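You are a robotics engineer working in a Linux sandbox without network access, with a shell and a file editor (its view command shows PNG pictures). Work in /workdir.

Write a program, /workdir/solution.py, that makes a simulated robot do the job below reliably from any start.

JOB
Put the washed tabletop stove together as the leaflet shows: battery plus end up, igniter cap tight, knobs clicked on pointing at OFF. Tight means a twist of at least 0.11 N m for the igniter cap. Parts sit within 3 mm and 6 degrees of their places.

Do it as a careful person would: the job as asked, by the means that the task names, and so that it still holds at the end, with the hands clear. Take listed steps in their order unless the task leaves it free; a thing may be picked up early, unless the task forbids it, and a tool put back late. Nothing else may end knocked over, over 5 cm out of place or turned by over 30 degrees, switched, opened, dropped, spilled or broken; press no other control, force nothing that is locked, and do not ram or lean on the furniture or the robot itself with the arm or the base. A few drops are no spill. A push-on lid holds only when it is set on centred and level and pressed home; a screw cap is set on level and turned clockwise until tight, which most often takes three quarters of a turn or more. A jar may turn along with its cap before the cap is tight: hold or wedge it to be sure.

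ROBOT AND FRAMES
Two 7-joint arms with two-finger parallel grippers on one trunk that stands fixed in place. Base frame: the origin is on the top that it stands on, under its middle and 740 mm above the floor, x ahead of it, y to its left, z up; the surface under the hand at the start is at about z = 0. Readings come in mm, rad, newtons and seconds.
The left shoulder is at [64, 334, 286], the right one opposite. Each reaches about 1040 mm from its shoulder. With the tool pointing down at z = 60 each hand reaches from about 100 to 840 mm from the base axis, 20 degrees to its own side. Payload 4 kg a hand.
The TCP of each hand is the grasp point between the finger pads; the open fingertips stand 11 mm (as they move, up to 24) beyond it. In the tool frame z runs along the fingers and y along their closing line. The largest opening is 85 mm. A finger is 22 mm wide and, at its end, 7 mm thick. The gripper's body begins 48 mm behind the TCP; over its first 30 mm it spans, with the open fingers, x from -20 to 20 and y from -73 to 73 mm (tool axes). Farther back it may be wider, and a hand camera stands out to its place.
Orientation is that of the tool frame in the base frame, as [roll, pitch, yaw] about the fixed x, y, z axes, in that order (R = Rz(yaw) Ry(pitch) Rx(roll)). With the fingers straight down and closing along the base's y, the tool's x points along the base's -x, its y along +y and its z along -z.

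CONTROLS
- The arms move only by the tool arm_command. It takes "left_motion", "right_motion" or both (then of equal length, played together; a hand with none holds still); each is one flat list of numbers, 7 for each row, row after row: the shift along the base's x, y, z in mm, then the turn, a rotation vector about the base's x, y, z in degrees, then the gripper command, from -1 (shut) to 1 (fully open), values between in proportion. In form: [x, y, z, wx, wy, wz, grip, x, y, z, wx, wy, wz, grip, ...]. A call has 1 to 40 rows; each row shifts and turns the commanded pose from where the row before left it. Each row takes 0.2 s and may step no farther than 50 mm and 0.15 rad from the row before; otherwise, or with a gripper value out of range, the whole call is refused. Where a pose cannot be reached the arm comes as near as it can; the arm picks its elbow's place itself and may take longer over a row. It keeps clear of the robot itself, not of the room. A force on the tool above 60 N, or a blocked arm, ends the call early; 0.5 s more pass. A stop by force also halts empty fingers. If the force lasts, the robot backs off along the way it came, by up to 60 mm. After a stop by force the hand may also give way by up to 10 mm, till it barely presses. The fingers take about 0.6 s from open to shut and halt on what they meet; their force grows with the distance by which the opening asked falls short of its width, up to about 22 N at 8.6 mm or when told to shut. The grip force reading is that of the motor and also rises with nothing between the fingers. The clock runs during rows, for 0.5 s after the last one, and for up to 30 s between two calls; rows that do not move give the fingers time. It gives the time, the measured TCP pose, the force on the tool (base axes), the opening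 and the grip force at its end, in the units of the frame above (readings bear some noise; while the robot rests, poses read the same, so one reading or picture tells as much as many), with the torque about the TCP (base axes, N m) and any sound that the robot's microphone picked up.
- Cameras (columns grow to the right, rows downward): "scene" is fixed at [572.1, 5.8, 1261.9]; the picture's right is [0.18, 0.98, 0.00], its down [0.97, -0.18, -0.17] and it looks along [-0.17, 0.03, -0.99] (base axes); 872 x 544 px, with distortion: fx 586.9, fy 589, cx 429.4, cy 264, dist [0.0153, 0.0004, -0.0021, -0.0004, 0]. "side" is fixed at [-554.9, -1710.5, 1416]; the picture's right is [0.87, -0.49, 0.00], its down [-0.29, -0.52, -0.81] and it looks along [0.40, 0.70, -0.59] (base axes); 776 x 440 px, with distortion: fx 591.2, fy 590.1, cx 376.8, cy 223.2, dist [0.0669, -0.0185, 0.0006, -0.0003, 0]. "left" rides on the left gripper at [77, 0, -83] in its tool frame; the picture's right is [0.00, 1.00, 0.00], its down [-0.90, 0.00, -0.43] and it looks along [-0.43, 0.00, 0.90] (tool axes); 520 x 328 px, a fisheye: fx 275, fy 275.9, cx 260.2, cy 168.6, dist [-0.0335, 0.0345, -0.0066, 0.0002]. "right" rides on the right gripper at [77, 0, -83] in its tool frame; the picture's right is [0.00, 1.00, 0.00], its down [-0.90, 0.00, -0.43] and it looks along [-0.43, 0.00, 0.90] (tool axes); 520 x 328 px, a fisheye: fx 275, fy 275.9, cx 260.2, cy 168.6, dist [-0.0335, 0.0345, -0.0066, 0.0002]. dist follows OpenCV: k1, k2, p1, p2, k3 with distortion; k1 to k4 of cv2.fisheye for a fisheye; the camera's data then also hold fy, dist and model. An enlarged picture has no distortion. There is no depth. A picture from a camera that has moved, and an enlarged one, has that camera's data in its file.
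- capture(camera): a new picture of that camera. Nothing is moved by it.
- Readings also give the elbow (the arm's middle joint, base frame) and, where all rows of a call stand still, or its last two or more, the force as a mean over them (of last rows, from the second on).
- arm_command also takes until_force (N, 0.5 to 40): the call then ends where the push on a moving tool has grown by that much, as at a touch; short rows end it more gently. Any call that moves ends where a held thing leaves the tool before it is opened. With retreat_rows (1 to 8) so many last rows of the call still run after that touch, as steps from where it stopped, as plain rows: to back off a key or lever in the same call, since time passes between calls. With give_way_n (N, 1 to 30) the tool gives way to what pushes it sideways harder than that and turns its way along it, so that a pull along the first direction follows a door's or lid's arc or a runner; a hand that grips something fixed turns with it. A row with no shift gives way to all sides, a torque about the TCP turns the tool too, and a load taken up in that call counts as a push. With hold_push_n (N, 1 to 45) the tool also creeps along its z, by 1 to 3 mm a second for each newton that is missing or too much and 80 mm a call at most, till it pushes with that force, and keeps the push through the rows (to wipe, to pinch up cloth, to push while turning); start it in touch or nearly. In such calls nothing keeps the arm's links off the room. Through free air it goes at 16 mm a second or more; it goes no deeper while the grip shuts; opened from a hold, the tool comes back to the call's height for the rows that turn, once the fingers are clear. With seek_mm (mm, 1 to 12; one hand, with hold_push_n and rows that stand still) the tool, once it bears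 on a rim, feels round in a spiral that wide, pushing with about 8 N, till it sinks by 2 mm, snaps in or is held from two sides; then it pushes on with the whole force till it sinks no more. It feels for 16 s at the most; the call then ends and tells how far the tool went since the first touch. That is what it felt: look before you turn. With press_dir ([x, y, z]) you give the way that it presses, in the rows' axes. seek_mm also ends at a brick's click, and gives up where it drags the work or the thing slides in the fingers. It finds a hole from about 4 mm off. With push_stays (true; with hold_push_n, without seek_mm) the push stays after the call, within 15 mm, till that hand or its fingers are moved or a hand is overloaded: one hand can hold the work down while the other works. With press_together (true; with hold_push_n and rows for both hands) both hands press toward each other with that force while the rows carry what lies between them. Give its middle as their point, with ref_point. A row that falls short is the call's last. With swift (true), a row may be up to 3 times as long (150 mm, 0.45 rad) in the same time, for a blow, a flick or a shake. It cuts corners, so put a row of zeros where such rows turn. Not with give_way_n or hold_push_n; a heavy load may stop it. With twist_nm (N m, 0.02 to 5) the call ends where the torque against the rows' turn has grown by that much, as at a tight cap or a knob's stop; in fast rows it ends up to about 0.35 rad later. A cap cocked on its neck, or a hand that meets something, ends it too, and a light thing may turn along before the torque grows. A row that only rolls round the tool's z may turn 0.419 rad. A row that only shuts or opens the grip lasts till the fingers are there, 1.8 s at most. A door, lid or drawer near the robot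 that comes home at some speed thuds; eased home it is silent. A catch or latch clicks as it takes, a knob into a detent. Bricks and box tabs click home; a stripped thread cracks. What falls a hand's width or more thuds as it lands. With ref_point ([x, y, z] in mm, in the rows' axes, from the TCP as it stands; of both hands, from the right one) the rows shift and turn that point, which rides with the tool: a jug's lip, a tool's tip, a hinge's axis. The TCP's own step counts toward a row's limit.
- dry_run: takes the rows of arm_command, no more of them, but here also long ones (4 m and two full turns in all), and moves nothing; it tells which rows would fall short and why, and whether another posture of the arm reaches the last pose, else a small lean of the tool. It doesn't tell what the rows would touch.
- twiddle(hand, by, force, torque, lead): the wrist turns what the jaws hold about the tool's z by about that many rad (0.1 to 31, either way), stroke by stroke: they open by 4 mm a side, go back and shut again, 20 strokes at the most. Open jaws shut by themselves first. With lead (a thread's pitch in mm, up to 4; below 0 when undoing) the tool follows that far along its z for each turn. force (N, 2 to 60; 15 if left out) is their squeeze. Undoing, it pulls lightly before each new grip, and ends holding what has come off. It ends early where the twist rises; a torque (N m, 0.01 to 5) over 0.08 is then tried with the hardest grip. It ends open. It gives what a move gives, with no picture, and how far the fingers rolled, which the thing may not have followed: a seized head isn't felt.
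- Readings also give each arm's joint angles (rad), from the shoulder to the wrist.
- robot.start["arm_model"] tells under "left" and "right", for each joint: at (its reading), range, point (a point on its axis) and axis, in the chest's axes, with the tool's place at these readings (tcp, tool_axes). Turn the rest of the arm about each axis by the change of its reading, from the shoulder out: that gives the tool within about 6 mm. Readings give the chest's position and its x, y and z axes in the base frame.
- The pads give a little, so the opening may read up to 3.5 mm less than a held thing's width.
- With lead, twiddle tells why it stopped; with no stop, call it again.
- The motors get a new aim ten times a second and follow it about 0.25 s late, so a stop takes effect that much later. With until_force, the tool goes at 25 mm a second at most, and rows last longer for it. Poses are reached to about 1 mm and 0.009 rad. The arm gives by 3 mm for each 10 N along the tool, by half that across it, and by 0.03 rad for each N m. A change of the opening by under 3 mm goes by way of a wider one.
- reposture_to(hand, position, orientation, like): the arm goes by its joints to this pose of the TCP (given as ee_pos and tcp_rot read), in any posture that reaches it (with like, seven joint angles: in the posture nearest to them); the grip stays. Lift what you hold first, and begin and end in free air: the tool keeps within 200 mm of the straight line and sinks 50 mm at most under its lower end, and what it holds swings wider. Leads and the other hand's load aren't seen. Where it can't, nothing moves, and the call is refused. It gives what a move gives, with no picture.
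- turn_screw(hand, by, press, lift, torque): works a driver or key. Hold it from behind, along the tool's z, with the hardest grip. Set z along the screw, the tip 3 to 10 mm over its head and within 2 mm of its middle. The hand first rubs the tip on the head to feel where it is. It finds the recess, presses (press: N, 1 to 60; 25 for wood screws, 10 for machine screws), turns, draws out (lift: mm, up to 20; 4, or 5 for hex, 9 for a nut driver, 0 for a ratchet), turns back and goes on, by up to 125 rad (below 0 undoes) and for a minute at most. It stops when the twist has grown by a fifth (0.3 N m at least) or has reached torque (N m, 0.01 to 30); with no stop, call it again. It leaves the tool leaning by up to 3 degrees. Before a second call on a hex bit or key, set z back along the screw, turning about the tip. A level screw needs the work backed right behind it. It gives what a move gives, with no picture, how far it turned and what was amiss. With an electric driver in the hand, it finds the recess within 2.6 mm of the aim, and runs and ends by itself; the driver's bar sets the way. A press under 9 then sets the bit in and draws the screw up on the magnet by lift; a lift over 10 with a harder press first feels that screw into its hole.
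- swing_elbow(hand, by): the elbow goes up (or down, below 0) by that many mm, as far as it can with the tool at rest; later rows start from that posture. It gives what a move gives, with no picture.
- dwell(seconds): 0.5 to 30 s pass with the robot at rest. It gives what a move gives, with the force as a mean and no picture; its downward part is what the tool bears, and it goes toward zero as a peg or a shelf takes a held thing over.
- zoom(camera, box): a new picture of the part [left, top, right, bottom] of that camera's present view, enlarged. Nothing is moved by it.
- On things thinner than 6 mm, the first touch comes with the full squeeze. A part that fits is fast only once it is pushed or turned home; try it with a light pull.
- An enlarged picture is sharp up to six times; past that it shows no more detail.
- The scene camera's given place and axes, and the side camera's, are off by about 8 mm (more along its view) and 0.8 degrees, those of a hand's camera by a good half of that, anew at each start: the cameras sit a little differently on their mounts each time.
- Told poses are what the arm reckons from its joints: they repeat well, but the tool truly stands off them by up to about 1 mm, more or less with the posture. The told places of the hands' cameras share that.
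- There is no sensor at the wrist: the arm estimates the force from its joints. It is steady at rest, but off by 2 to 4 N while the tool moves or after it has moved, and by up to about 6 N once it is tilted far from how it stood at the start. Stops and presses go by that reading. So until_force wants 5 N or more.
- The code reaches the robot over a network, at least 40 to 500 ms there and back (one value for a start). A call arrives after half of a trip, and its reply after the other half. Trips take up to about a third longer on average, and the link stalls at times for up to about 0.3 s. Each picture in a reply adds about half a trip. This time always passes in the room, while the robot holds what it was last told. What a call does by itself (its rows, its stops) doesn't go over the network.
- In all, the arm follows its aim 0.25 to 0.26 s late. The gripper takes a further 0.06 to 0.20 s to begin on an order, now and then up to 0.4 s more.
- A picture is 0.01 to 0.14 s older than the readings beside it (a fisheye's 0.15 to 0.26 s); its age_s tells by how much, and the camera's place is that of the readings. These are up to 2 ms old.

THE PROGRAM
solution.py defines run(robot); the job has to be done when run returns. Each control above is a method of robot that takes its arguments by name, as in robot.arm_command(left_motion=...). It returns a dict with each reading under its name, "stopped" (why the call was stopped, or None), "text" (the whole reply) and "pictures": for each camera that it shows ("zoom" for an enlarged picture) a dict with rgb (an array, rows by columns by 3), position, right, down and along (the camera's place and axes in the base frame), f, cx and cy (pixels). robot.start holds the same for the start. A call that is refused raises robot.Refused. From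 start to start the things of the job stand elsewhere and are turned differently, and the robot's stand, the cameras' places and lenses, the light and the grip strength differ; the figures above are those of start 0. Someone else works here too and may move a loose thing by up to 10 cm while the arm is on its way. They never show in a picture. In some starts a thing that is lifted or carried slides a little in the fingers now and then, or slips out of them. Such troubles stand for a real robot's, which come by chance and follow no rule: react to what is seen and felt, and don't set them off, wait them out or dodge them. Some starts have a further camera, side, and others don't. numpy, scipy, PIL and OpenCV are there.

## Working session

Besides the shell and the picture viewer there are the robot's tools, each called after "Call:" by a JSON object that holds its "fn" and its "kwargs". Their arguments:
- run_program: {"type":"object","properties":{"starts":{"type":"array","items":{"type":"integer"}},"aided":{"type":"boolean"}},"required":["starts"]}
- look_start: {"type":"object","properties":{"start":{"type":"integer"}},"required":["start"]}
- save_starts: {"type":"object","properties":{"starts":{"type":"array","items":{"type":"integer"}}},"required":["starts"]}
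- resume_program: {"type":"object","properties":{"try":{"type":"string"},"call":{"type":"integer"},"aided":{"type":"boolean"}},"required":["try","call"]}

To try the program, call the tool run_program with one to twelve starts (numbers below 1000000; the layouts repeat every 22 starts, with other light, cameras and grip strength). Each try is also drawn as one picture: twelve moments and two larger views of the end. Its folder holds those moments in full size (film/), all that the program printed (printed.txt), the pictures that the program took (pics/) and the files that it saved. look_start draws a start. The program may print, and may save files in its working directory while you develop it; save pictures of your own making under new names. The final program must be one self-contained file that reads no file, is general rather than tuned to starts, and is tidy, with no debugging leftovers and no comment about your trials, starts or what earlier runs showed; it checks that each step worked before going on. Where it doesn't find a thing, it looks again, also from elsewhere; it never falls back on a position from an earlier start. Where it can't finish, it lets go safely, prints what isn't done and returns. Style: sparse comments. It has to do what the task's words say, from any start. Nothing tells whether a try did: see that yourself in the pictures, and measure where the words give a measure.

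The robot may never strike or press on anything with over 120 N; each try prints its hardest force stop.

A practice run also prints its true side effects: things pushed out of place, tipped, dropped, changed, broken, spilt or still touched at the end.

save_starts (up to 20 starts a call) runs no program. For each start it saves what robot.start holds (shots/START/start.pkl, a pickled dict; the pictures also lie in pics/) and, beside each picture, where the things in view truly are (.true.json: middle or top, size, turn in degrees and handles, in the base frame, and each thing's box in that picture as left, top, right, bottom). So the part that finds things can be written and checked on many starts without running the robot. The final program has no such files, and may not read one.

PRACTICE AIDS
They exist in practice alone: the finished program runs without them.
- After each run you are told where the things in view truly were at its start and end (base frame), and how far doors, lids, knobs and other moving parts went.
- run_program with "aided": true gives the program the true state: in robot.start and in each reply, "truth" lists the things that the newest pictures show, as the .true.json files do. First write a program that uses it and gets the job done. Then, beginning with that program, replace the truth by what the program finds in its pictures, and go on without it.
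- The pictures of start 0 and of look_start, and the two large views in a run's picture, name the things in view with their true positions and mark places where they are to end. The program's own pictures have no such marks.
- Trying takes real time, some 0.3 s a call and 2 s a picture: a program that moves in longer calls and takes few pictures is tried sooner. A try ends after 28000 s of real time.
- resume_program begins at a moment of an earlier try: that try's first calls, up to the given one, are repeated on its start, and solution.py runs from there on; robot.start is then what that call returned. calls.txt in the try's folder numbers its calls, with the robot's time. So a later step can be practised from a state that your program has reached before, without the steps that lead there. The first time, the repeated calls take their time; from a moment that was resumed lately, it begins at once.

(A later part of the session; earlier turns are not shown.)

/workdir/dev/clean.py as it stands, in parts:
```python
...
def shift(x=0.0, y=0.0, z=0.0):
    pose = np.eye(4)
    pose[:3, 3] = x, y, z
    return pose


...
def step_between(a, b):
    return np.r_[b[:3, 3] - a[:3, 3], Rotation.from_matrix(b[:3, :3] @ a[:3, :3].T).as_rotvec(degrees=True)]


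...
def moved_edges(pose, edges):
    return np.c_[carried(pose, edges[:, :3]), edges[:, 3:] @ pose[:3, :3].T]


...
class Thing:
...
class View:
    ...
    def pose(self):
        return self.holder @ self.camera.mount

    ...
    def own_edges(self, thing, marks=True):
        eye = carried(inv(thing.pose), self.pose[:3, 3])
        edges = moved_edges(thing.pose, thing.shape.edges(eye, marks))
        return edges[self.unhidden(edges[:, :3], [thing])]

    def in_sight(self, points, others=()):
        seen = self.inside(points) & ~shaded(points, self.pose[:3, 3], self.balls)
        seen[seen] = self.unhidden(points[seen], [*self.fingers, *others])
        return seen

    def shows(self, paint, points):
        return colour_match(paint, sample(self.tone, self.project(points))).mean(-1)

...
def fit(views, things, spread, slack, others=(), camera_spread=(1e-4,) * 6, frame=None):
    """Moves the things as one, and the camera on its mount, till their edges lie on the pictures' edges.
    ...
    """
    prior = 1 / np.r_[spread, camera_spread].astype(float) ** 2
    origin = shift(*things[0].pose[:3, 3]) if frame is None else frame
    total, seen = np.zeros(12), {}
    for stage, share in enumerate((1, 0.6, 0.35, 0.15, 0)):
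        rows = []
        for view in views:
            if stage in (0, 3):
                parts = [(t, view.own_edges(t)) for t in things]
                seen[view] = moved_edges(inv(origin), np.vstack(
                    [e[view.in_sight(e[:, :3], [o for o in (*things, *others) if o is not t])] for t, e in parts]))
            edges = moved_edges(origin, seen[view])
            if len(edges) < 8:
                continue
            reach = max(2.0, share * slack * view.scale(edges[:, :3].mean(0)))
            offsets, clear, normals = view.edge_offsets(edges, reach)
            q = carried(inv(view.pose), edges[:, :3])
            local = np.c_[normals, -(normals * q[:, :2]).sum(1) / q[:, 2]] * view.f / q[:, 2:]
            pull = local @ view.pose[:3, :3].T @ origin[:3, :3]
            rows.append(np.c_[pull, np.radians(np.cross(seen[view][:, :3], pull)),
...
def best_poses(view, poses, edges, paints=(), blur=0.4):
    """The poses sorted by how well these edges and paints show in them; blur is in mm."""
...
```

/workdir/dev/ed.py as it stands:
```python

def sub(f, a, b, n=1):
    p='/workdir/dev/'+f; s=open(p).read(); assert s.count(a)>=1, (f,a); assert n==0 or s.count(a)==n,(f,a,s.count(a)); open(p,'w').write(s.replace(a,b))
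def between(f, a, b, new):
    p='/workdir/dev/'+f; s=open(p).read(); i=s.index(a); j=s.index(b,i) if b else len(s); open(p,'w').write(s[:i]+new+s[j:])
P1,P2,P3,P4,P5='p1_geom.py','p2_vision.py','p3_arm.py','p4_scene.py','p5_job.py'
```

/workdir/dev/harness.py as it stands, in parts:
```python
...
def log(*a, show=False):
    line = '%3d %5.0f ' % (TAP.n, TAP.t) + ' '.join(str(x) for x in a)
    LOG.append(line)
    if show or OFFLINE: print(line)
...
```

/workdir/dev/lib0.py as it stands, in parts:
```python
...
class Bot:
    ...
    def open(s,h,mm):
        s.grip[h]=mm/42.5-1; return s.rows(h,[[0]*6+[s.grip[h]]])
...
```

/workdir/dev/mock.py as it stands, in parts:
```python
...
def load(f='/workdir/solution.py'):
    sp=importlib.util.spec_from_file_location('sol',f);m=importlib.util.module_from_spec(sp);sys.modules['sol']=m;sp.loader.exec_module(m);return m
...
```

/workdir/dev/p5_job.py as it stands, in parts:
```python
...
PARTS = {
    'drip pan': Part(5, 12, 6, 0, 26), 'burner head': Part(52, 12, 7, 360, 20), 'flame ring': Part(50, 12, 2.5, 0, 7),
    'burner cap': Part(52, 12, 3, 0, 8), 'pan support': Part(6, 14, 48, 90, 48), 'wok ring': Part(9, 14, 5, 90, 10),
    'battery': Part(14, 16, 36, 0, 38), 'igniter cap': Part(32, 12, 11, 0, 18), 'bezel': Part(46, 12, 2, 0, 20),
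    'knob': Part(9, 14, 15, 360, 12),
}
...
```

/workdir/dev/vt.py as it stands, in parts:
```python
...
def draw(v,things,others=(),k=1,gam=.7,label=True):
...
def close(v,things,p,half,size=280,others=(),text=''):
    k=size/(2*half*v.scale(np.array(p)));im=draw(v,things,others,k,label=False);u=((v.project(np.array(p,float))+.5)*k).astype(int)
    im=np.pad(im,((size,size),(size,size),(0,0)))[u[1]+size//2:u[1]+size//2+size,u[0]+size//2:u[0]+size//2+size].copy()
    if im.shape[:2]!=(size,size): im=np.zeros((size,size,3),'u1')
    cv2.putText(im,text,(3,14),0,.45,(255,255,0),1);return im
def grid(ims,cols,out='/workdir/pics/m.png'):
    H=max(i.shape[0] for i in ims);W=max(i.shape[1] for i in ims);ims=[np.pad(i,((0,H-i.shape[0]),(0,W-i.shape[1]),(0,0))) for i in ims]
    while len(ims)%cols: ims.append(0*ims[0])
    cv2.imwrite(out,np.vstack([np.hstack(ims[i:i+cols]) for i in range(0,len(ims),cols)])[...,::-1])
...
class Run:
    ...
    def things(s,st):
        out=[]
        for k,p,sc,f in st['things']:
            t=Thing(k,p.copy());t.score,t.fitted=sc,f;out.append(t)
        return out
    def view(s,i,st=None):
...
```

```bash
cd /workdir && ls runs/015* | head -30; cat dev/l.sh; cat dev/st.py; cat dev/vt.py
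```

```text
runs/015_start1:
calls.txt
film
film.png
log.txt
pics
printed.txt
solution.py
tape.pkl

runs/015_start10:
calls.txt
film
film.png
log.txt
pics
printed.txt
solution.py
tape.pkl

runs/015_start2:
calls.txt
film
film.png
log.txt
pics
printed.txt
solution.py
tape.pkl

# l.sh run pattern before after
grep -B${3:-6} -A${4:-10} -- "$2" runs/$1/log.txt | sed 's/stopped in row//; s/the force on the tool changed/force/; s/(right hand)://; s/(left hand)://; s/; the commanded pose is now the measured one//; s/until_force/uf/; s/  */ /g' | cut -c1-${5:-200}
import sys,glob,re,numpy as np
def vec(s): return np.array([float(x) for x in s.replace(',',' ').split()])
for d in [d for a in sys.argv[1:] for d in sorted(glob.glob(f'/workdir/runs/{a}*'))]:
    out=[];kind=''
    for l in open(d+'/log.txt'):
        n=l.split()[0] if l.strip() else ''
        if 'STATE' in l: kind=l.split('STATE')[1].strip().split()[-1]
        if m:=re.search(r'sight_load (\w*) (.*) sc ([\d.]+) t([\d.]+) slid \[(.*?)\](?: TRUE d\[(.*?)\] y\S+ t(\d+))?',l):
            s=vec(m[5]);e=np.abs(vec(m[6])).max() if m[6] else 0
            if m[1] or float(m[3])<.5 or abs(s[:3]).max()>2.6 or abs(s[3:]).max()>3 or e>1.7: out.append(f'{n} load {m[1]}{kind} sc{m[3]} t{m[4]}/{m[7]} {s.tolist()} e{e:.1f}')
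        if (m:=re.search(r' lower (\S+)',l)) and (m[1]=='RAISED' or abs(float(m[1]))>1.3) and not(kind=='battery' and m[1][0]=='-'): out.append(f'{n} lower {kind} {m[1][:5]}')
        if m:=re.search(r'is_seated (\w+) (.*) sc ([\d.]+) off \[(.*?)\]',l):
            s=vec(m[4])
            if m[1]!='True' or float(m[3])<.55 or np.linalg.norm(s[:3])>1.8 or abs(s[3:]).max()>2.2: out.append(f'{n} seated {m[1]} {kind} sc{m[3]} {s.tolist()}')
        if m:=re.search(r'spot_again True (.*?) \[.* sc ([\d.]+)(?: TRUE d\[(.*?)\])?',l):
            if float(m[2])<.55 or (m[3] and np.abs(vec(m[3])).max()>2): out.append(f'{n} spot {m[1]} sc{m[2]} d{m[3]}')
        if m:=re.search(r'twist_borne (\S+)',l): out.append('twist %s'%m[1][:4])
        if m:=re.search(r'heard: (.*)',l): out.append(m[1].strip()[:20])
        if 'TROUBLE' in l: out.append(n+' T:'+re.sub(r'stopped in row.*?: |; the comm.*','',l.split('TROUBLE')[1].strip())[:50]+f' ({kind})')
        if 'REFUSED' in l or 'out of reach' in l or 'Traceback' in l or 'blocked' in l or 'seek_mm' in l: out.append(n+' !'+re.search(r'REFUSED|out of reach|Traceback|blocked|seek_mm',l)[0])
        if 'final False' in l: out.append(n+' relay '+l.split('==')[1].split('[')[0].strip())
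    print(d.split('/')[-1],' | '.join(out))
import pickle,glob,sys,time,json,os
exec(''.join(open(f'/workdir/dev/{n}.py').read() for n in ('p1_geom','p2_vision','p3_arm','p4_scene','p5_job')))
np.set_printoptions(precision=2,suppress=True,linewidth=170)
N={'tabletop stove':'stove','knob bezel':'bezel','stove knob':'knob'}
MOUNT=shift(77,0,-83)@turn('y',-25.45)@turn('z',90)
class Cam:
    def __init__(s,m=None): s.mount=shift() if m is None else m.copy(); s.table_tone=np.log(np.float32([150,108,76]));s.arm=None;s.table_share=.33;s.name='x'
def told(d): return pose_of(d['position'],Rotation.from_matrix(np.array([d['right'],d['down'],d['along']]).T).as_matrix())
def jv(run,n):
    f=f'/workdir/runs/{run}/pics/{n:03d}_zoom';d=json.load(open(f+'.json'));d['rgb']=cv2.imread(f+'.png')[...,::-1]
    return View(Cam(told(d)),d,shift())
def hv(f,cam=None):
    f=glob.glob(f+'*.png')[0][:-4];d=pickle.load(open(f+'.pkl','rb'));d['rgb']=cv2.imread(f+'.png')[...,::-1]
    tool=d['tool'] if 'tool' in d else pose_of(d['tcp'],d['Rt'])
    v=View(cam or Cam(MOUNT),d,tool,[Thing('fingers',tool,finger_shape(min(85,d['opening'])))]);v.d=d;v.name=f
    return v
def draw(v,things,others=(),k=1,gam=.7,label=True):
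    im=cv2.resize(((np.clip(v.rgb,0,255)/255.)**gam*255).astype('u1'),None,fx=k,fy=k,interpolation=cv2.INTER_CUBIC)
    for t in things:
        e=v.own_edges(t);e=e[v.in_sight(e[:,:3],[o for o in others if o is not t])]
        if not len(e): continue
        al=max(1,.45*v.scale(t.middle()));o,c,_=v.edge_offsets(e,al+.5)
        for u,g in zip(v.project(e[:,:3]),(abs(o)<al)&(c>.2)):
            cv2.circle(im,tuple(np.round(((u+.5)*k-.5)*16).astype(int).tolist()),10,(0,255,0) if g else (255,0,255),-1,cv2.LINE_AA,4)
        if label: cv2.putText(im,'%s %.2f'%(t.kind.split()[-1],t.score),tuple((v.project(t.middle())*k+[15,-15]).astype(int).tolist()),0,.45,(0,255,255),1)
    return im
def close(v,things,p,half,size=280,others=(),text=''):
    k=size/(2*half*v.scale(np.array(p)));im=draw(v,things,others,k,label=False);u=((v.project(np.array(p,float))+.5)*k).astype(int)
    im=np.pad(im,((size,size),(size,size),(0,0)))[u[1]+size//2:u[1]+size//2+size,u[0]+size//2:u[0]+size//2+size].copy()
    if im.shape[:2]!=(size,size): im=np.zeros((size,size,3),'u1')
    cv2.putText(im,text,(3,14),0,.45,(255,255,0),1);return im
def grid(ims,cols,out='/workdir/pics/m.png'):
    H=max(i.shape[0] for i in ims);W=max(i.shape[1] for i in ims);ims=[np.pad(i,((0,H-i.shape[0]),(0,W-i.shape[1]),(0,0))) for i in ims]
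    while len(ims)%cols: ims.append(0*ims[0])
    cv2.imwrite(out,np.vstack([np.hstack(ims[i:i+cols]) for i in range(0,len(ims),cols)])[...,::-1])
def desc(t): return '%-12s %s yaw %.1f tilt %.1f score %.2f'%(t.kind,t.pose[:3,3].round(1),yaw_of(t.pose),tilt_of(t.pose),t.score)
class Run:
    def __init__(s,name):
        s.dir=sorted(glob.glob(f'/workdir/runs/{name}') or glob.glob(f'/workdir/runs/{name}*'))[-1];s.d=pickle.load(open(s.dir+'/tape.pkl','rb'))
        s.files=sorted(glob.glob(s.dir+'/pics/*zoom.png'),key=lambda f:int(f.split('/')[-1].split('_')[0]));s.pics=[];rd=dict(s.d['start'])
        for i,(n,k,r) in enumerate(s.d['tape']):
            if isinstance(r,str): continue
            if n=='zoom': s.pics.append((i,k['camera'],r['pictures']['zoom'],dict(rd),r.get('truth')))
            else: rd.update(r)
        s.files=s.files[-len(s.pics):]
    def state(s,call):
        c=[(x['n'],x['state']) for x in s.d['cases']]+list(s.d['states'].items())
        return max([x for x in c if x[0]<=call+1] or c[:1],key=lambda x:x[0])[1]
    def things(s,st):
        out=[]
        for k,p,sc,f in st['things']:
            t=Thing(k,p.copy());t.score,t.fitted=sc,f;out.append(t)
        return out
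    def view(s,i,st=None):
        call,cam,d,rd,truth=s.pics[i];st=st or s.state(call);c=Cam(st['mounts'][cam][0]);c.table_tone=st['mounts'][cam][1];c.name=cam
        d=dict(d,rgb=cv2.imread(s.files[i])[...,::-1]);arms=[Arm(None,rd,n) for n in ('left','right')]
        balls=np.vstack([a.balls() for a in arms if a.name!=cam])
        if cam=='scene': v=View(c,d,shift(),[],balls)
        else:
            a=arms[cam=='right'];c.arm=a;v=View(c,d,a.tool,[Thing('fingers',a.tool,finger_shape(a.opening))],balls)
        v.truth,v.things,v.rd=truth,s.things(st),rd
        return v
def offline_job(r,call):
    """A Job with the state and readings of that call; it cannot move."""
    rd=dict(r.d['start'])
    for n,k,x in r.d['tape'][:call]:
        if not isinstance(x,str) and n!='zoom': rd.update(x)
    rd['pictures']={c:dict(f=1,cx=1,cy=1,rgb=np.zeros((2,2,3)),right=[1,0,0],down=[0,1,0],along=[0,0,1],position=[0,0,0]) for c in ('scene','left','right')}
    class R: start=rd
    job=Job(R);st=r.state(call-1);job.room.things[:]=r.things(st)
    for c in (job.scene,*job.cameras.values()): c.mount,c.table_tone,c.f,c.centre,c.size=st['mounts'][c.name]
    job.calibrated=[a for a in job.arms if a.name in st['calibrated']];job.room.corner=st['corner'];job.room.right_edge=st['edge'];job.area=st['area']
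    job.stove=(job.room.of_kind('stove') or [None])[0]
    for a,w in zip(job.arms,st['widths']): a.width=w
    return job
```

```bash
cd /workdir && for s in 9 1; do echo "== $s"; grep -E "calibrate|sight_stove|sight_load| lower |is_seated|next_move" runs/015_start$s/log.txt | sed 's/  */ /g; s/cost.*lean/lean/; s/ y-\?[0-9.]* t[0-9.]* s[0-9.]*//; s/final True goal//' | cut -c1-150 | awk '/calibrate/ || /bezel/ || /knob/ || f {print} /bezel/ {f=1}'; done
```

```text
== 9
 14 17 calibrate left ok=True [-0.98, -0.01, -3.28, 0.33, -0.04, -0.08] stove [294.8 122.7 -0. ] TRUE d[ 0.8 0.7 -0. ] y-92.0 t0 z[0.0, 92.0] 
 24 38 calibrate right ok=True [1.65, -2.93, 4.53, -0.1, 0.63, 0.01] stove [294.8 122.7 -0. ] TRUE d[ 0.8 0.7 -0. ] y-92.0 t0 z[0.0, 92.0] 
225 464 next_move == right bezel [ 269.4 -423.7 0. ] lean 12 open 58  [209.8 231.8 68. ] 
234 485 sight_load bezel sc 0.96 t0.1 slid [-0.1 -0.1 0.4 -0.1 -0.2 -0.1] TRUE d[-0.9 0.2 -0.3] y-16.0 t0 z[113.0, 122.0] #57
234 485 sight_stove [-0.24, 0.1, 0.03, 0.0, 0.0, 0.0] #57
236 488 lower 8.804764522052437 
238 490 sight_load bezel sc 0.85 t7.0 slid [-2.1 -0.1 2.1 -0.1 -7.2 -0. ] TRUE d[-2. -0. -1.1] y-16.0 t6 z[103.0, 119.0] #58
238 490 sight_stove [-0.12, -0.04, 0.01, 0.0, -0.0, 0.0] #58
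240 494 lower 7.47793187648233 
243 503 sight_load bezel sc 0.91 t18.4 slid [ -3.5 -0.1 0.9 -0.5 -25.5 -0.6] TRUE d[-1.4 0.5 -0.4] y-16.0 t16 z[99.0, 126.0] #59
243 503 sight_stove [0.15, 0.07, -0.02, -0.0, 0.0, -0.0] #59
245 507 lower 7.999287259089371 
249 515 sight_stove [-1.05, -0.37, -0.02, 0.0, -0.0, 0.01] #60
249 515 is_seated True bezel sc 0.89 off [-1.7 -0.9 0.3 0.2 -0.1 0. ] TRUE d[-0.9 0.9 -0.2] y-14.0 t0 z[68.0, 77.0] #60
249 515 next_move == left bezel [ 35.5 -203.6 0. ] lean 12 open 58  [200. 22. 68.] 
258 541 sight_load bezel sc 0.80 t0.1 slid [ 0.2 0.1 1. 0.3 -0.2 0.5] TRUE d[-0.3 0.7 0.6] y-147.0 t0 z[113.0, 122.0] #62
258 541 sight_stove [-0.45, -0.8, -0.06, 0.0, -0.0, 0.01] #62
260 545 lower 0.25629423532750195 
263 548 sight_stove [-0.4, 0.01, 0.05, -0.0, 0.0, -0.0] #63
263 548 is_seated True bezel sc 0.87 off [-0.5 -0.7 0. 0.3 0.2 0. ] TRUE d[-0.4 0.3 -0.5] y-147.0 t0 z[68.0, 77.0] #63
263 548 next_move == right knob [ 470.1 -401.9 0. ] lean 0 open 23  [209.8 231.8 77.5] 
273 574 sight_load knob sc 0.96 t0.4 slid [-0.9 -0.1 0.4 -0.1 0. -0.1] #65
273 574 sight_stove [-0.27, 0.26, 0.03, -0.0, -0.0, 0.0] #65
275 577 lower 8.754106533784608 
277 579 sight_load knob sc 0.95 t0.4 slid [-0.9 -0. 0.4 -0.1 -0. -0.1] #66
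277 579 sight_stove [-0.54, 0.42, 0.05, -0.0, -0.0, 0.0] #66
279 582 lower 8.78605292711886 
284 591 sight_stove [0.16, 0.23, -0.01, -0.0, 0.0, -0.0] #67
284 591 is_seated False knob sc 0.93 off [-2.4 -1.1 -0.3 0. -0.1 -0.3] #67
286 595 sight_stove [-1.26, 0.07, -0.03, -0.0, -0.0, 0.01] #68
286 595 is_seated True knob sc 0.88 off [-2.3 -0.8 0.4 0.4 -0. -0.2] #68
286 595 next_move == left knob [ 291.1 -258.1 0. ] lean 0 open 23  [200. 22. 77.5] 
295 617 sight_load knob sc 0.95 t0.3 slid [-0.5 0.2 0.9 -0.3 -0.1 0.6] TRUE d[-0.2 0.2 -0.6] y-92.0 t0 z[115.0, 143.0] #70
295 617 sight_stove [0.13, -1.03, 0.0, 0.0, 0.0, 0.01] #70
297 620 lower -0.547536651362293 
301 624 sight_stove [-0.05, -0.67, 0.02, 0.0, 0.0, 0.01] #71
301 624 is_seated True knob sc 0.85 off [-0. -1.2 0.1 0.2 -0.1 0.2] TRUE d[-0. -0.2 0.4] y-92.0 t0 z[77.0, 105.0] #71
== 1
 16 17 calibrate left ok=True [-1.93, 0.92, 1.11, 0.33, -0.08, -0.13] stove [358.6 221.9 0. ] TRUE d[-0.4 -0.1 0. ] y-86.0 t0 z[0.0, 92.0] 
 26 32 calibrate right ok=True [3.77, -1.08, 2.31, 0.02, 0.08, -0.04] stove [358.6 221.9 0. ] TRUE d[-0.4 -0.1 0. ] y-86.0 t0 z[0.0, 92.0] 
242 476 next_move == left bezel [ 145.3 -185.9 -0. ] lean 12 open 58  [260.9 319.8 68. ] 
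251 503 sight_load bezel sc 0.93 t0.1 slid [ 0.1 -0.1 0.4 0.3 -0. -0.3] TRUE d[0. 0.1 0.2] y132.0 t0 z[113.0, 123.0] #64
251 503 sight_stove [0.61, 0.45, -0.05, -0.0, 0.0, -0.01] #64
253 507 lower 0.21161219496599415 
256 510 sight_stove [1.58, 1.05, -0.09, -0.0, 0.0, -0.02] #65
256 510 is_seated True bezel sc 0.98 off [1.6 0.5 0.1 0.1 0.1 0. ] TRUE d[ 0.5 0.3 -0.4] y132.0 t0 z[68.0, 77.0] #65
256 510 next_move == left bezel [ 216.6 -214.7 0. ] lean 0 open 58  [276.8 110.4 68. ] 
264 526 sight_load bezel sc 0.92 t0.3 slid [ 0. -0. 0.2 -0.2 -0. 0. ] TRUE d[-0.2 0.1 -0.1] y115.0 t0 z[113.0, 122.0] #67
264 526 sight_stove [0.95, -0.2, -0.04, 0.0, 0.0, 0.01] #67
266 529 lower 7.7197738103255205 
268 531 sight_load bezel sc 0.88 t0.2 slid [ 0. -0. 0.1 -0.2 -0.2 0. ] TRUE d[ 0.4 0.7 -0.1] y115.0 t0 z[106.0, 115.0] #68
268 531 sight_stove [0.2, 0.02, -0.0, -0.0, 0.0, 0.0] #68
270 535 lower 0.47772531893926384 
273 538 sight_stove [0.04, 0.92, 0.08, -0.0, 0.0, -0.01] #69
273 538 is_seated True bezel sc 0.95 off [0.2 0.5 0.1 0.2 0.1 0. ] TRUE d[ 0.1 0.9 -0.4] y116.0 t0 z[68.0, 77.0] #69
273 538 next_move == right knob [ 397.1 -347.4 -0. ] lean 0 open 23  [260.9 319.8 77.5] 
282 560 sight_load knob sc 0.93 t0.2 slid [ 0.5 -0. -0.4 -0.2 0. -0.2] #71
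282 560 sight_stove [1.34, -0.5, -0.07, 0.0, 0.0, -0.01] #71
284 564 lower -0.2711963484125448 
288 568 sight_stove [1.52, -0.72, -0.05, 0.0, 0.0, -0.01] #72
288 568 is_seated True knob sc 0.81 off [ 1.9 -0. 0.1 -0.2 0. 0.1] #72
288 568 next_move == left knob [ 295.6 -244. 0. ] lean 0 open 23  [276.8 110.4 77.5] 
297 591 sight_load knob sc 0.94 t0.4 slid [-0.5 0. -0. -0.3 -0. -0.8] TRUE d[ 0.1 0.2 -0.3] y-86.0 t1 z[114.0, 143.0] #74
297 591 sight_stove [0.26, 0.16, 0.02, -0.0, 0.0, 0.0] #74
299 595 lower -0.41886664574936106 
303 599 sight_stove [0.22, 0.13, 0.05, -0.0, 0.0, 0.0] #75
303 599 is_seated True knob sc 0.89 off [ 0.1 0.7 0.1 -0.1 -0.1 -0.5] TRUE d[-0.1 0.1 0.4] y-87.0 t0 z[77.0, 105.0] #75
```

```bash
cd /workdir && cat > /tmp/a.py <<'E'
exec(open('/workdir/dev/vt.py').read())
r=Run('015_start9');ims=[]
for i in (57,65,60,67):
    v=r.view(i);st=[t for t in v.things if t.kind=='stove' or t.fitted]
    im=draw(v,st,st,1,label=False);print(im.shape);ims.append(cv2.resize(im,None,fx=440/im.shape[0],fy=440/im.shape[0]))
grid(ims,2)
E
python3 /tmp/a.py
```

```text
(520, 520, 3)
(520, 520, 3)
(520, 520, 3)
(520, 520, 3)
```

View /workdir/pics/m.png

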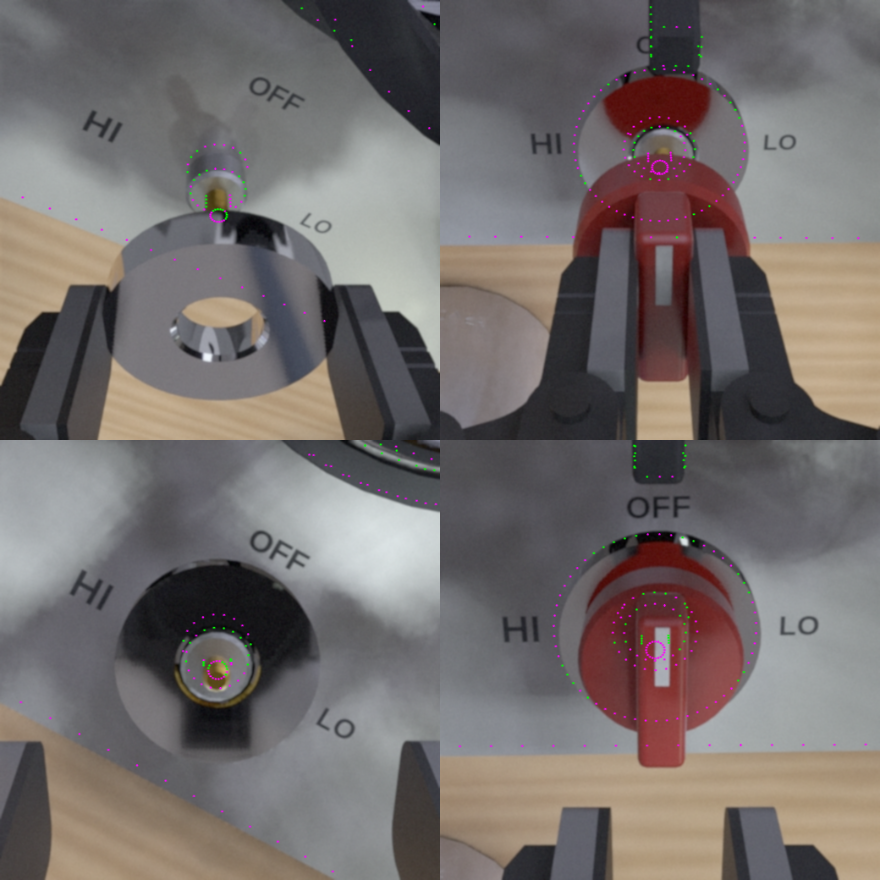

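```bash
cd /workdir && python3 - <<'E'
exec(open('dev/ed.py').read())
sub(P2,'''    def shows(self, paint, points):''','''    def seen_edges(self, things, others):
        edges = [(self.own_edges(t), [o for o in (*things, *others) if o is not t]) for t in things]
        return np.vstack([own[self.in_sight(own[:, :3], rest)] for own, rest in edges])

    def shows(self, paint, points):''')
sub(P2,'''                parts = [(t, view.own_edges(t)) for t in things]
                seen[view] = moved_edges(inv(origin), np.vstack(
                    [e[view.in_sight(e[:, :3], [o for o in (*things, *others) if o is not t])] for t, e in parts]))
''','''                seen[view] = moved_edges(inv(origin), view.seen_edges(things, others))
''')
E
cat > dev/ss.py <<'E'
exec(open('/workdir/dev/vt.py').read())
import re
def cases(names):
  for name in names:
    r=Run(name);log=open(r.dir+'/log.txt').read()
    m=re.search(r'calibrate .*TRUE d\[(.*?)\]',log)
    if not m: continue
    ds=np.array(m[1].split(),float)[:2]
    cs=r.d['cases']
    for j,c in enumerate(cs):
        if c['fn']!='sight_stove': continue
        m=re.search(r'(sight_load|is_seated) .*TRUE d\[(.*?)\].*#%d\n'%c['pic'],log)
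        v=r.view(c['pic'],c['state']);part=v.things[c['things'][0]]
        yield name,c['pic'],v,part,(np.array(m[2].split(),float)[:2]-ds) if m else np.full(2,np.nan),bool(c['held'])
def grp(v): return [Thing(t.kind,t.pose) for t in sorted((t for t in v.things if t.kind=='stove' or t.fitted),key=lambda t:t.kind!='stove')]
def old(v,part):
    g=grp(v);p=g[0].pose;fit([v],g,(0.7,0.7,0.3,0.01,0.01,0.05),1.8,[part]);return step_between(p,g[0].pose)[:2]
def new(v,part,blur=.4):
    g=grp(v);p=g[0].pose
    best=best_poses(v,[shift(x,y) for x,y in product(np.arange(-5,5.1,.5),repeat=2)],v.seen_edges(g,[part]),blur=blur)[0]
    for t in g: t.pose=best@t.pose
    fit([v],g,(1,1,0.3,0.01,0.01,0.01),1,[part]);return step_between(p,g[0].pose)[:2]
if __name__=='__main__':
    out=[]
    for name,pic,v,part,exp,held in cases([os.path.basename(d) for a in sys.argv[1:] for d in sorted(glob.glob(f'/workdir/runs/{a}*'))]):
        out.append((name,pic,part.kind,held,exp,old(v,part),new(v,part)))
    pickle.dump(out,open('/tmp/ss.pkl','wb'))
    for held in (True,False):
      for k in PARTS:
        o=[x for x in out if x[2]==k and x[3]==held and np.isfinite(x[4][0])]
        if o: print(held,k,len(o),*['%s rms %.2f max %.2f'%(n,np.sqrt(np.mean([norm(x[i]-x[4])**2 for x in o])),max(norm(x[i]-x[4]) for x in o)) for n,i in (('old',5),('new',6))])
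E
time python3 dev/ss.py 014 015
```

```text
True drip pan 24 old rms 0.84 max 1.52 new rms 0.97 max 2.03
True burner head 22 old rms 1.03 max 2.00 new rms 1.28 max 2.22
True flame ring 20 old rms 1.06 max 1.87 new rms 1.12 max 1.99
True burner cap 23 old rms 1.16 max 3.04 new rms 1.18 max 3.02
True pan support 20 old rms 1.02 max 2.05 new rms 1.13 max 2.29
True wok ring 10 old rms 1.00 max 1.65 new rms 1.17 max 1.75
True battery 9 old rms 0.75 max 1.51 new rms 0.76 max 1.47
True bezel 23 old rms 1.16 max 2.76 new rms 1.34 max 3.15
True knob 9 old rms 0.89 max 1.55 new rms 0.92 max 1.70
False drip pan 24 old rms 0.87 max 1.70 new rms 0.90 max 1.74
False burner head 22 old rms 0.99 max 1.75 new rms 1.08 max 1.82
False flame ring 20 old rms 1.01 max 1.53 new rms 1.13 max 2.39
False burner cap 21 old rms 0.91 max 1.87 new rms 0.95 max 1.89
False pan support 20 old rms 0.89 max 1.51 new rms 0.99 max 1.79
False wok ring 10 old rms 0.67 max 1.22 new rms 0.80 max 1.35
False battery 9 old rms 0.64 max 1.09 new rms 0.67 max 1.19
False bezel 18 old rms 0.71 max 1.51 new rms 0.83 max 1.54
False knob 9 old rms 0.62 max 1.11 new rms 0.66 max 1.25
real	1m17.720s
user	1m15.437s
sys	0m1.760s
```

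```bash
cd /workdir && cat > /tmp/a.py <<'E'
import pickle,re,numpy as np
np.set_printoptions(precision=1,suppress=True)
out=pickle.load(open('/tmp/ss.pkl','rb'))
for name,pic,kind,held,exp,o,n in out:
    if not held: continue
    log=open(f'/workdir/runs/{name}/log.txt').read()
    i=re.search(r'sight_stove .*#%d\n'%pic,log).end();m=re.search(r' lower (\S+)',log[i:]);low=float(m[1]) if m[1]!='RAISED' else 99
    if low>1.3 or np.linalg.norm(n-exp)>2: print(name,pic,kind,'exp',exp,'old',o,'new',n,'low %.1f'%low)
E
python3 /tmp/a.py; for s in 1 2 3 6 9 10; do python3 - <<E
import pickle
d=pickle.load(open('/workdir/runs/015_start$s/tape.pkl','rb'))
seq=[]
for n,k,r in d['tape']:
    if not isinstance(r,str):
        for x in r.get('truth') or []:
            if x['name']=='tabletop stove' and (not seq or seq[-1]!=(x['centre'][:2],x['yaw'])): seq.append((x['centre'][:2],x['yaw']))
print($s,seq[:8])
E
done
```

```text
014_start0 39 burner cap exp [-0.1  0. ] old [-0.6 -0.4] new [-0.6 -0.4] low 1.9
014_start7 56 igniter cap exp [nan nan] old [0.4 0.2] new [0.4 0.3] low 4.2
015_start1 27 burner head exp [0.2 0.7] old [-0.2 -0.3] new [2.4 0.4] low 0.2
015_start1 30 burner head exp [1.1 0.3] old [ 0.3 -1.6] new [ 0.4 -1.6] low 0.1
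015_start1 52 pan support exp [-0.4  0.3] old [ 1.6 -0.3] new [ 1.8 -0.3] low -0.3
015_start1 67 bezel exp [0.2 0.2] old [ 1.  -0.2] new [1.6 0.8] low 7.7
015_start10 44 burner head exp [-0.5 -0.4] old [ 0.1 -0.2] new [ 0.1 -2.4] low 0.6
015_start10 80 bezel exp [-0.6 -0.1] old [ 0.3 -0.1] new [ 0.4 -0.2] low 6.4
015_start2 23 drip pan exp [0.3 0.6] old [-0.5 -0.1] new [-1.5 -0.4] low 0.1
015_start2 61 bezel exp [-0.9 -0.3] old [-0.1 -0.3] new [-1.6 -1.3] low 7.6
015_start2 62 bezel exp [-0.5 -0.2] old [-0.2 -0.2] new [-1.5 -1.2] low 6.8
015_start3 36 burner cap exp [0.6 0.2] old [ 0.3 -0.4] new [ 0.4 -0.4] low 1.9
015_start6 57 bezel exp [-0.5 -0.6] old [0.3 0. ] new [1.  1.6] low 0.2
015_start9 38 burner cap exp [-1.3  0.2] old [-0.3 -0. ] new [-0.3 -0.1] low 3.3
015_start9 39 burner cap exp [-2.6 -1.9] old [-0.2 -0.1] new [-0.2 -0.1] low 3.5
015_start9 57 bezel exp [-1.7 -0.5] old [-0.2  0.1] new [-1.1 -0.2] low 8.8
015_start9 58 bezel exp [-2.8 -0.7] old [-0.1 -0. ] new [-1.4 -0.2] low 7.5
015_start9 59 bezel exp [-2.2 -0.2] old [0.2 0.1] new [-1.8  0. ] low 8.0
015_start9 62 bezel exp [-1.1  0. ] old [-0.4 -0.8] new [ 0.2 -2.9] low 0.3
015_start9 65 knob exp [nan nan] old [-0.3  0.3] new [-2.  -1.1] low 8.8
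015_start9 66 knob exp [nan nan] old [-0.5  0.4] new [-1.8 -0.9] low 8.8
1 [([359.0, 222.0], -86.0)]
2 [([281.0, 24.0], -85.0)]
3 [([322.0, 201.0], -90.0)]
6 [([364.0, 230.0], -89.0)]
9 [([294.0, 122.0], -92.0)]
10 [([327.0, 215.0], -90.0)]
```

```bash
cd /workdir && cat > /tmp/a.py <<'E'
__name__='x'
exec(open('/workdir/dev/ss.py').read())
ims=[]
for name,pics in (('015_start1',(67,27)),('015_start10',(80,44)),('015_start2',(61,)),('015_start6',(57,)),('015_start9',(62,38))):
  for n,pic,v,part,exp,held in cases([name]):
    if pic in pics:
        d=new(v,part);g=grp(v)
        for t in g:t.pose=shift(*d)@t.pose
        p=part.pose[:3,3].copy();p[2]=82 if part.kind!='burner cap' else 105
        ims.append(close(v,g,p,24 if part.kind=='bezel' else 36,270,g+[part],f'{name[4:]} {pic}'))
grid(ims,4)
E
python3 /tmp/a.py
```

```text
(no output)
```

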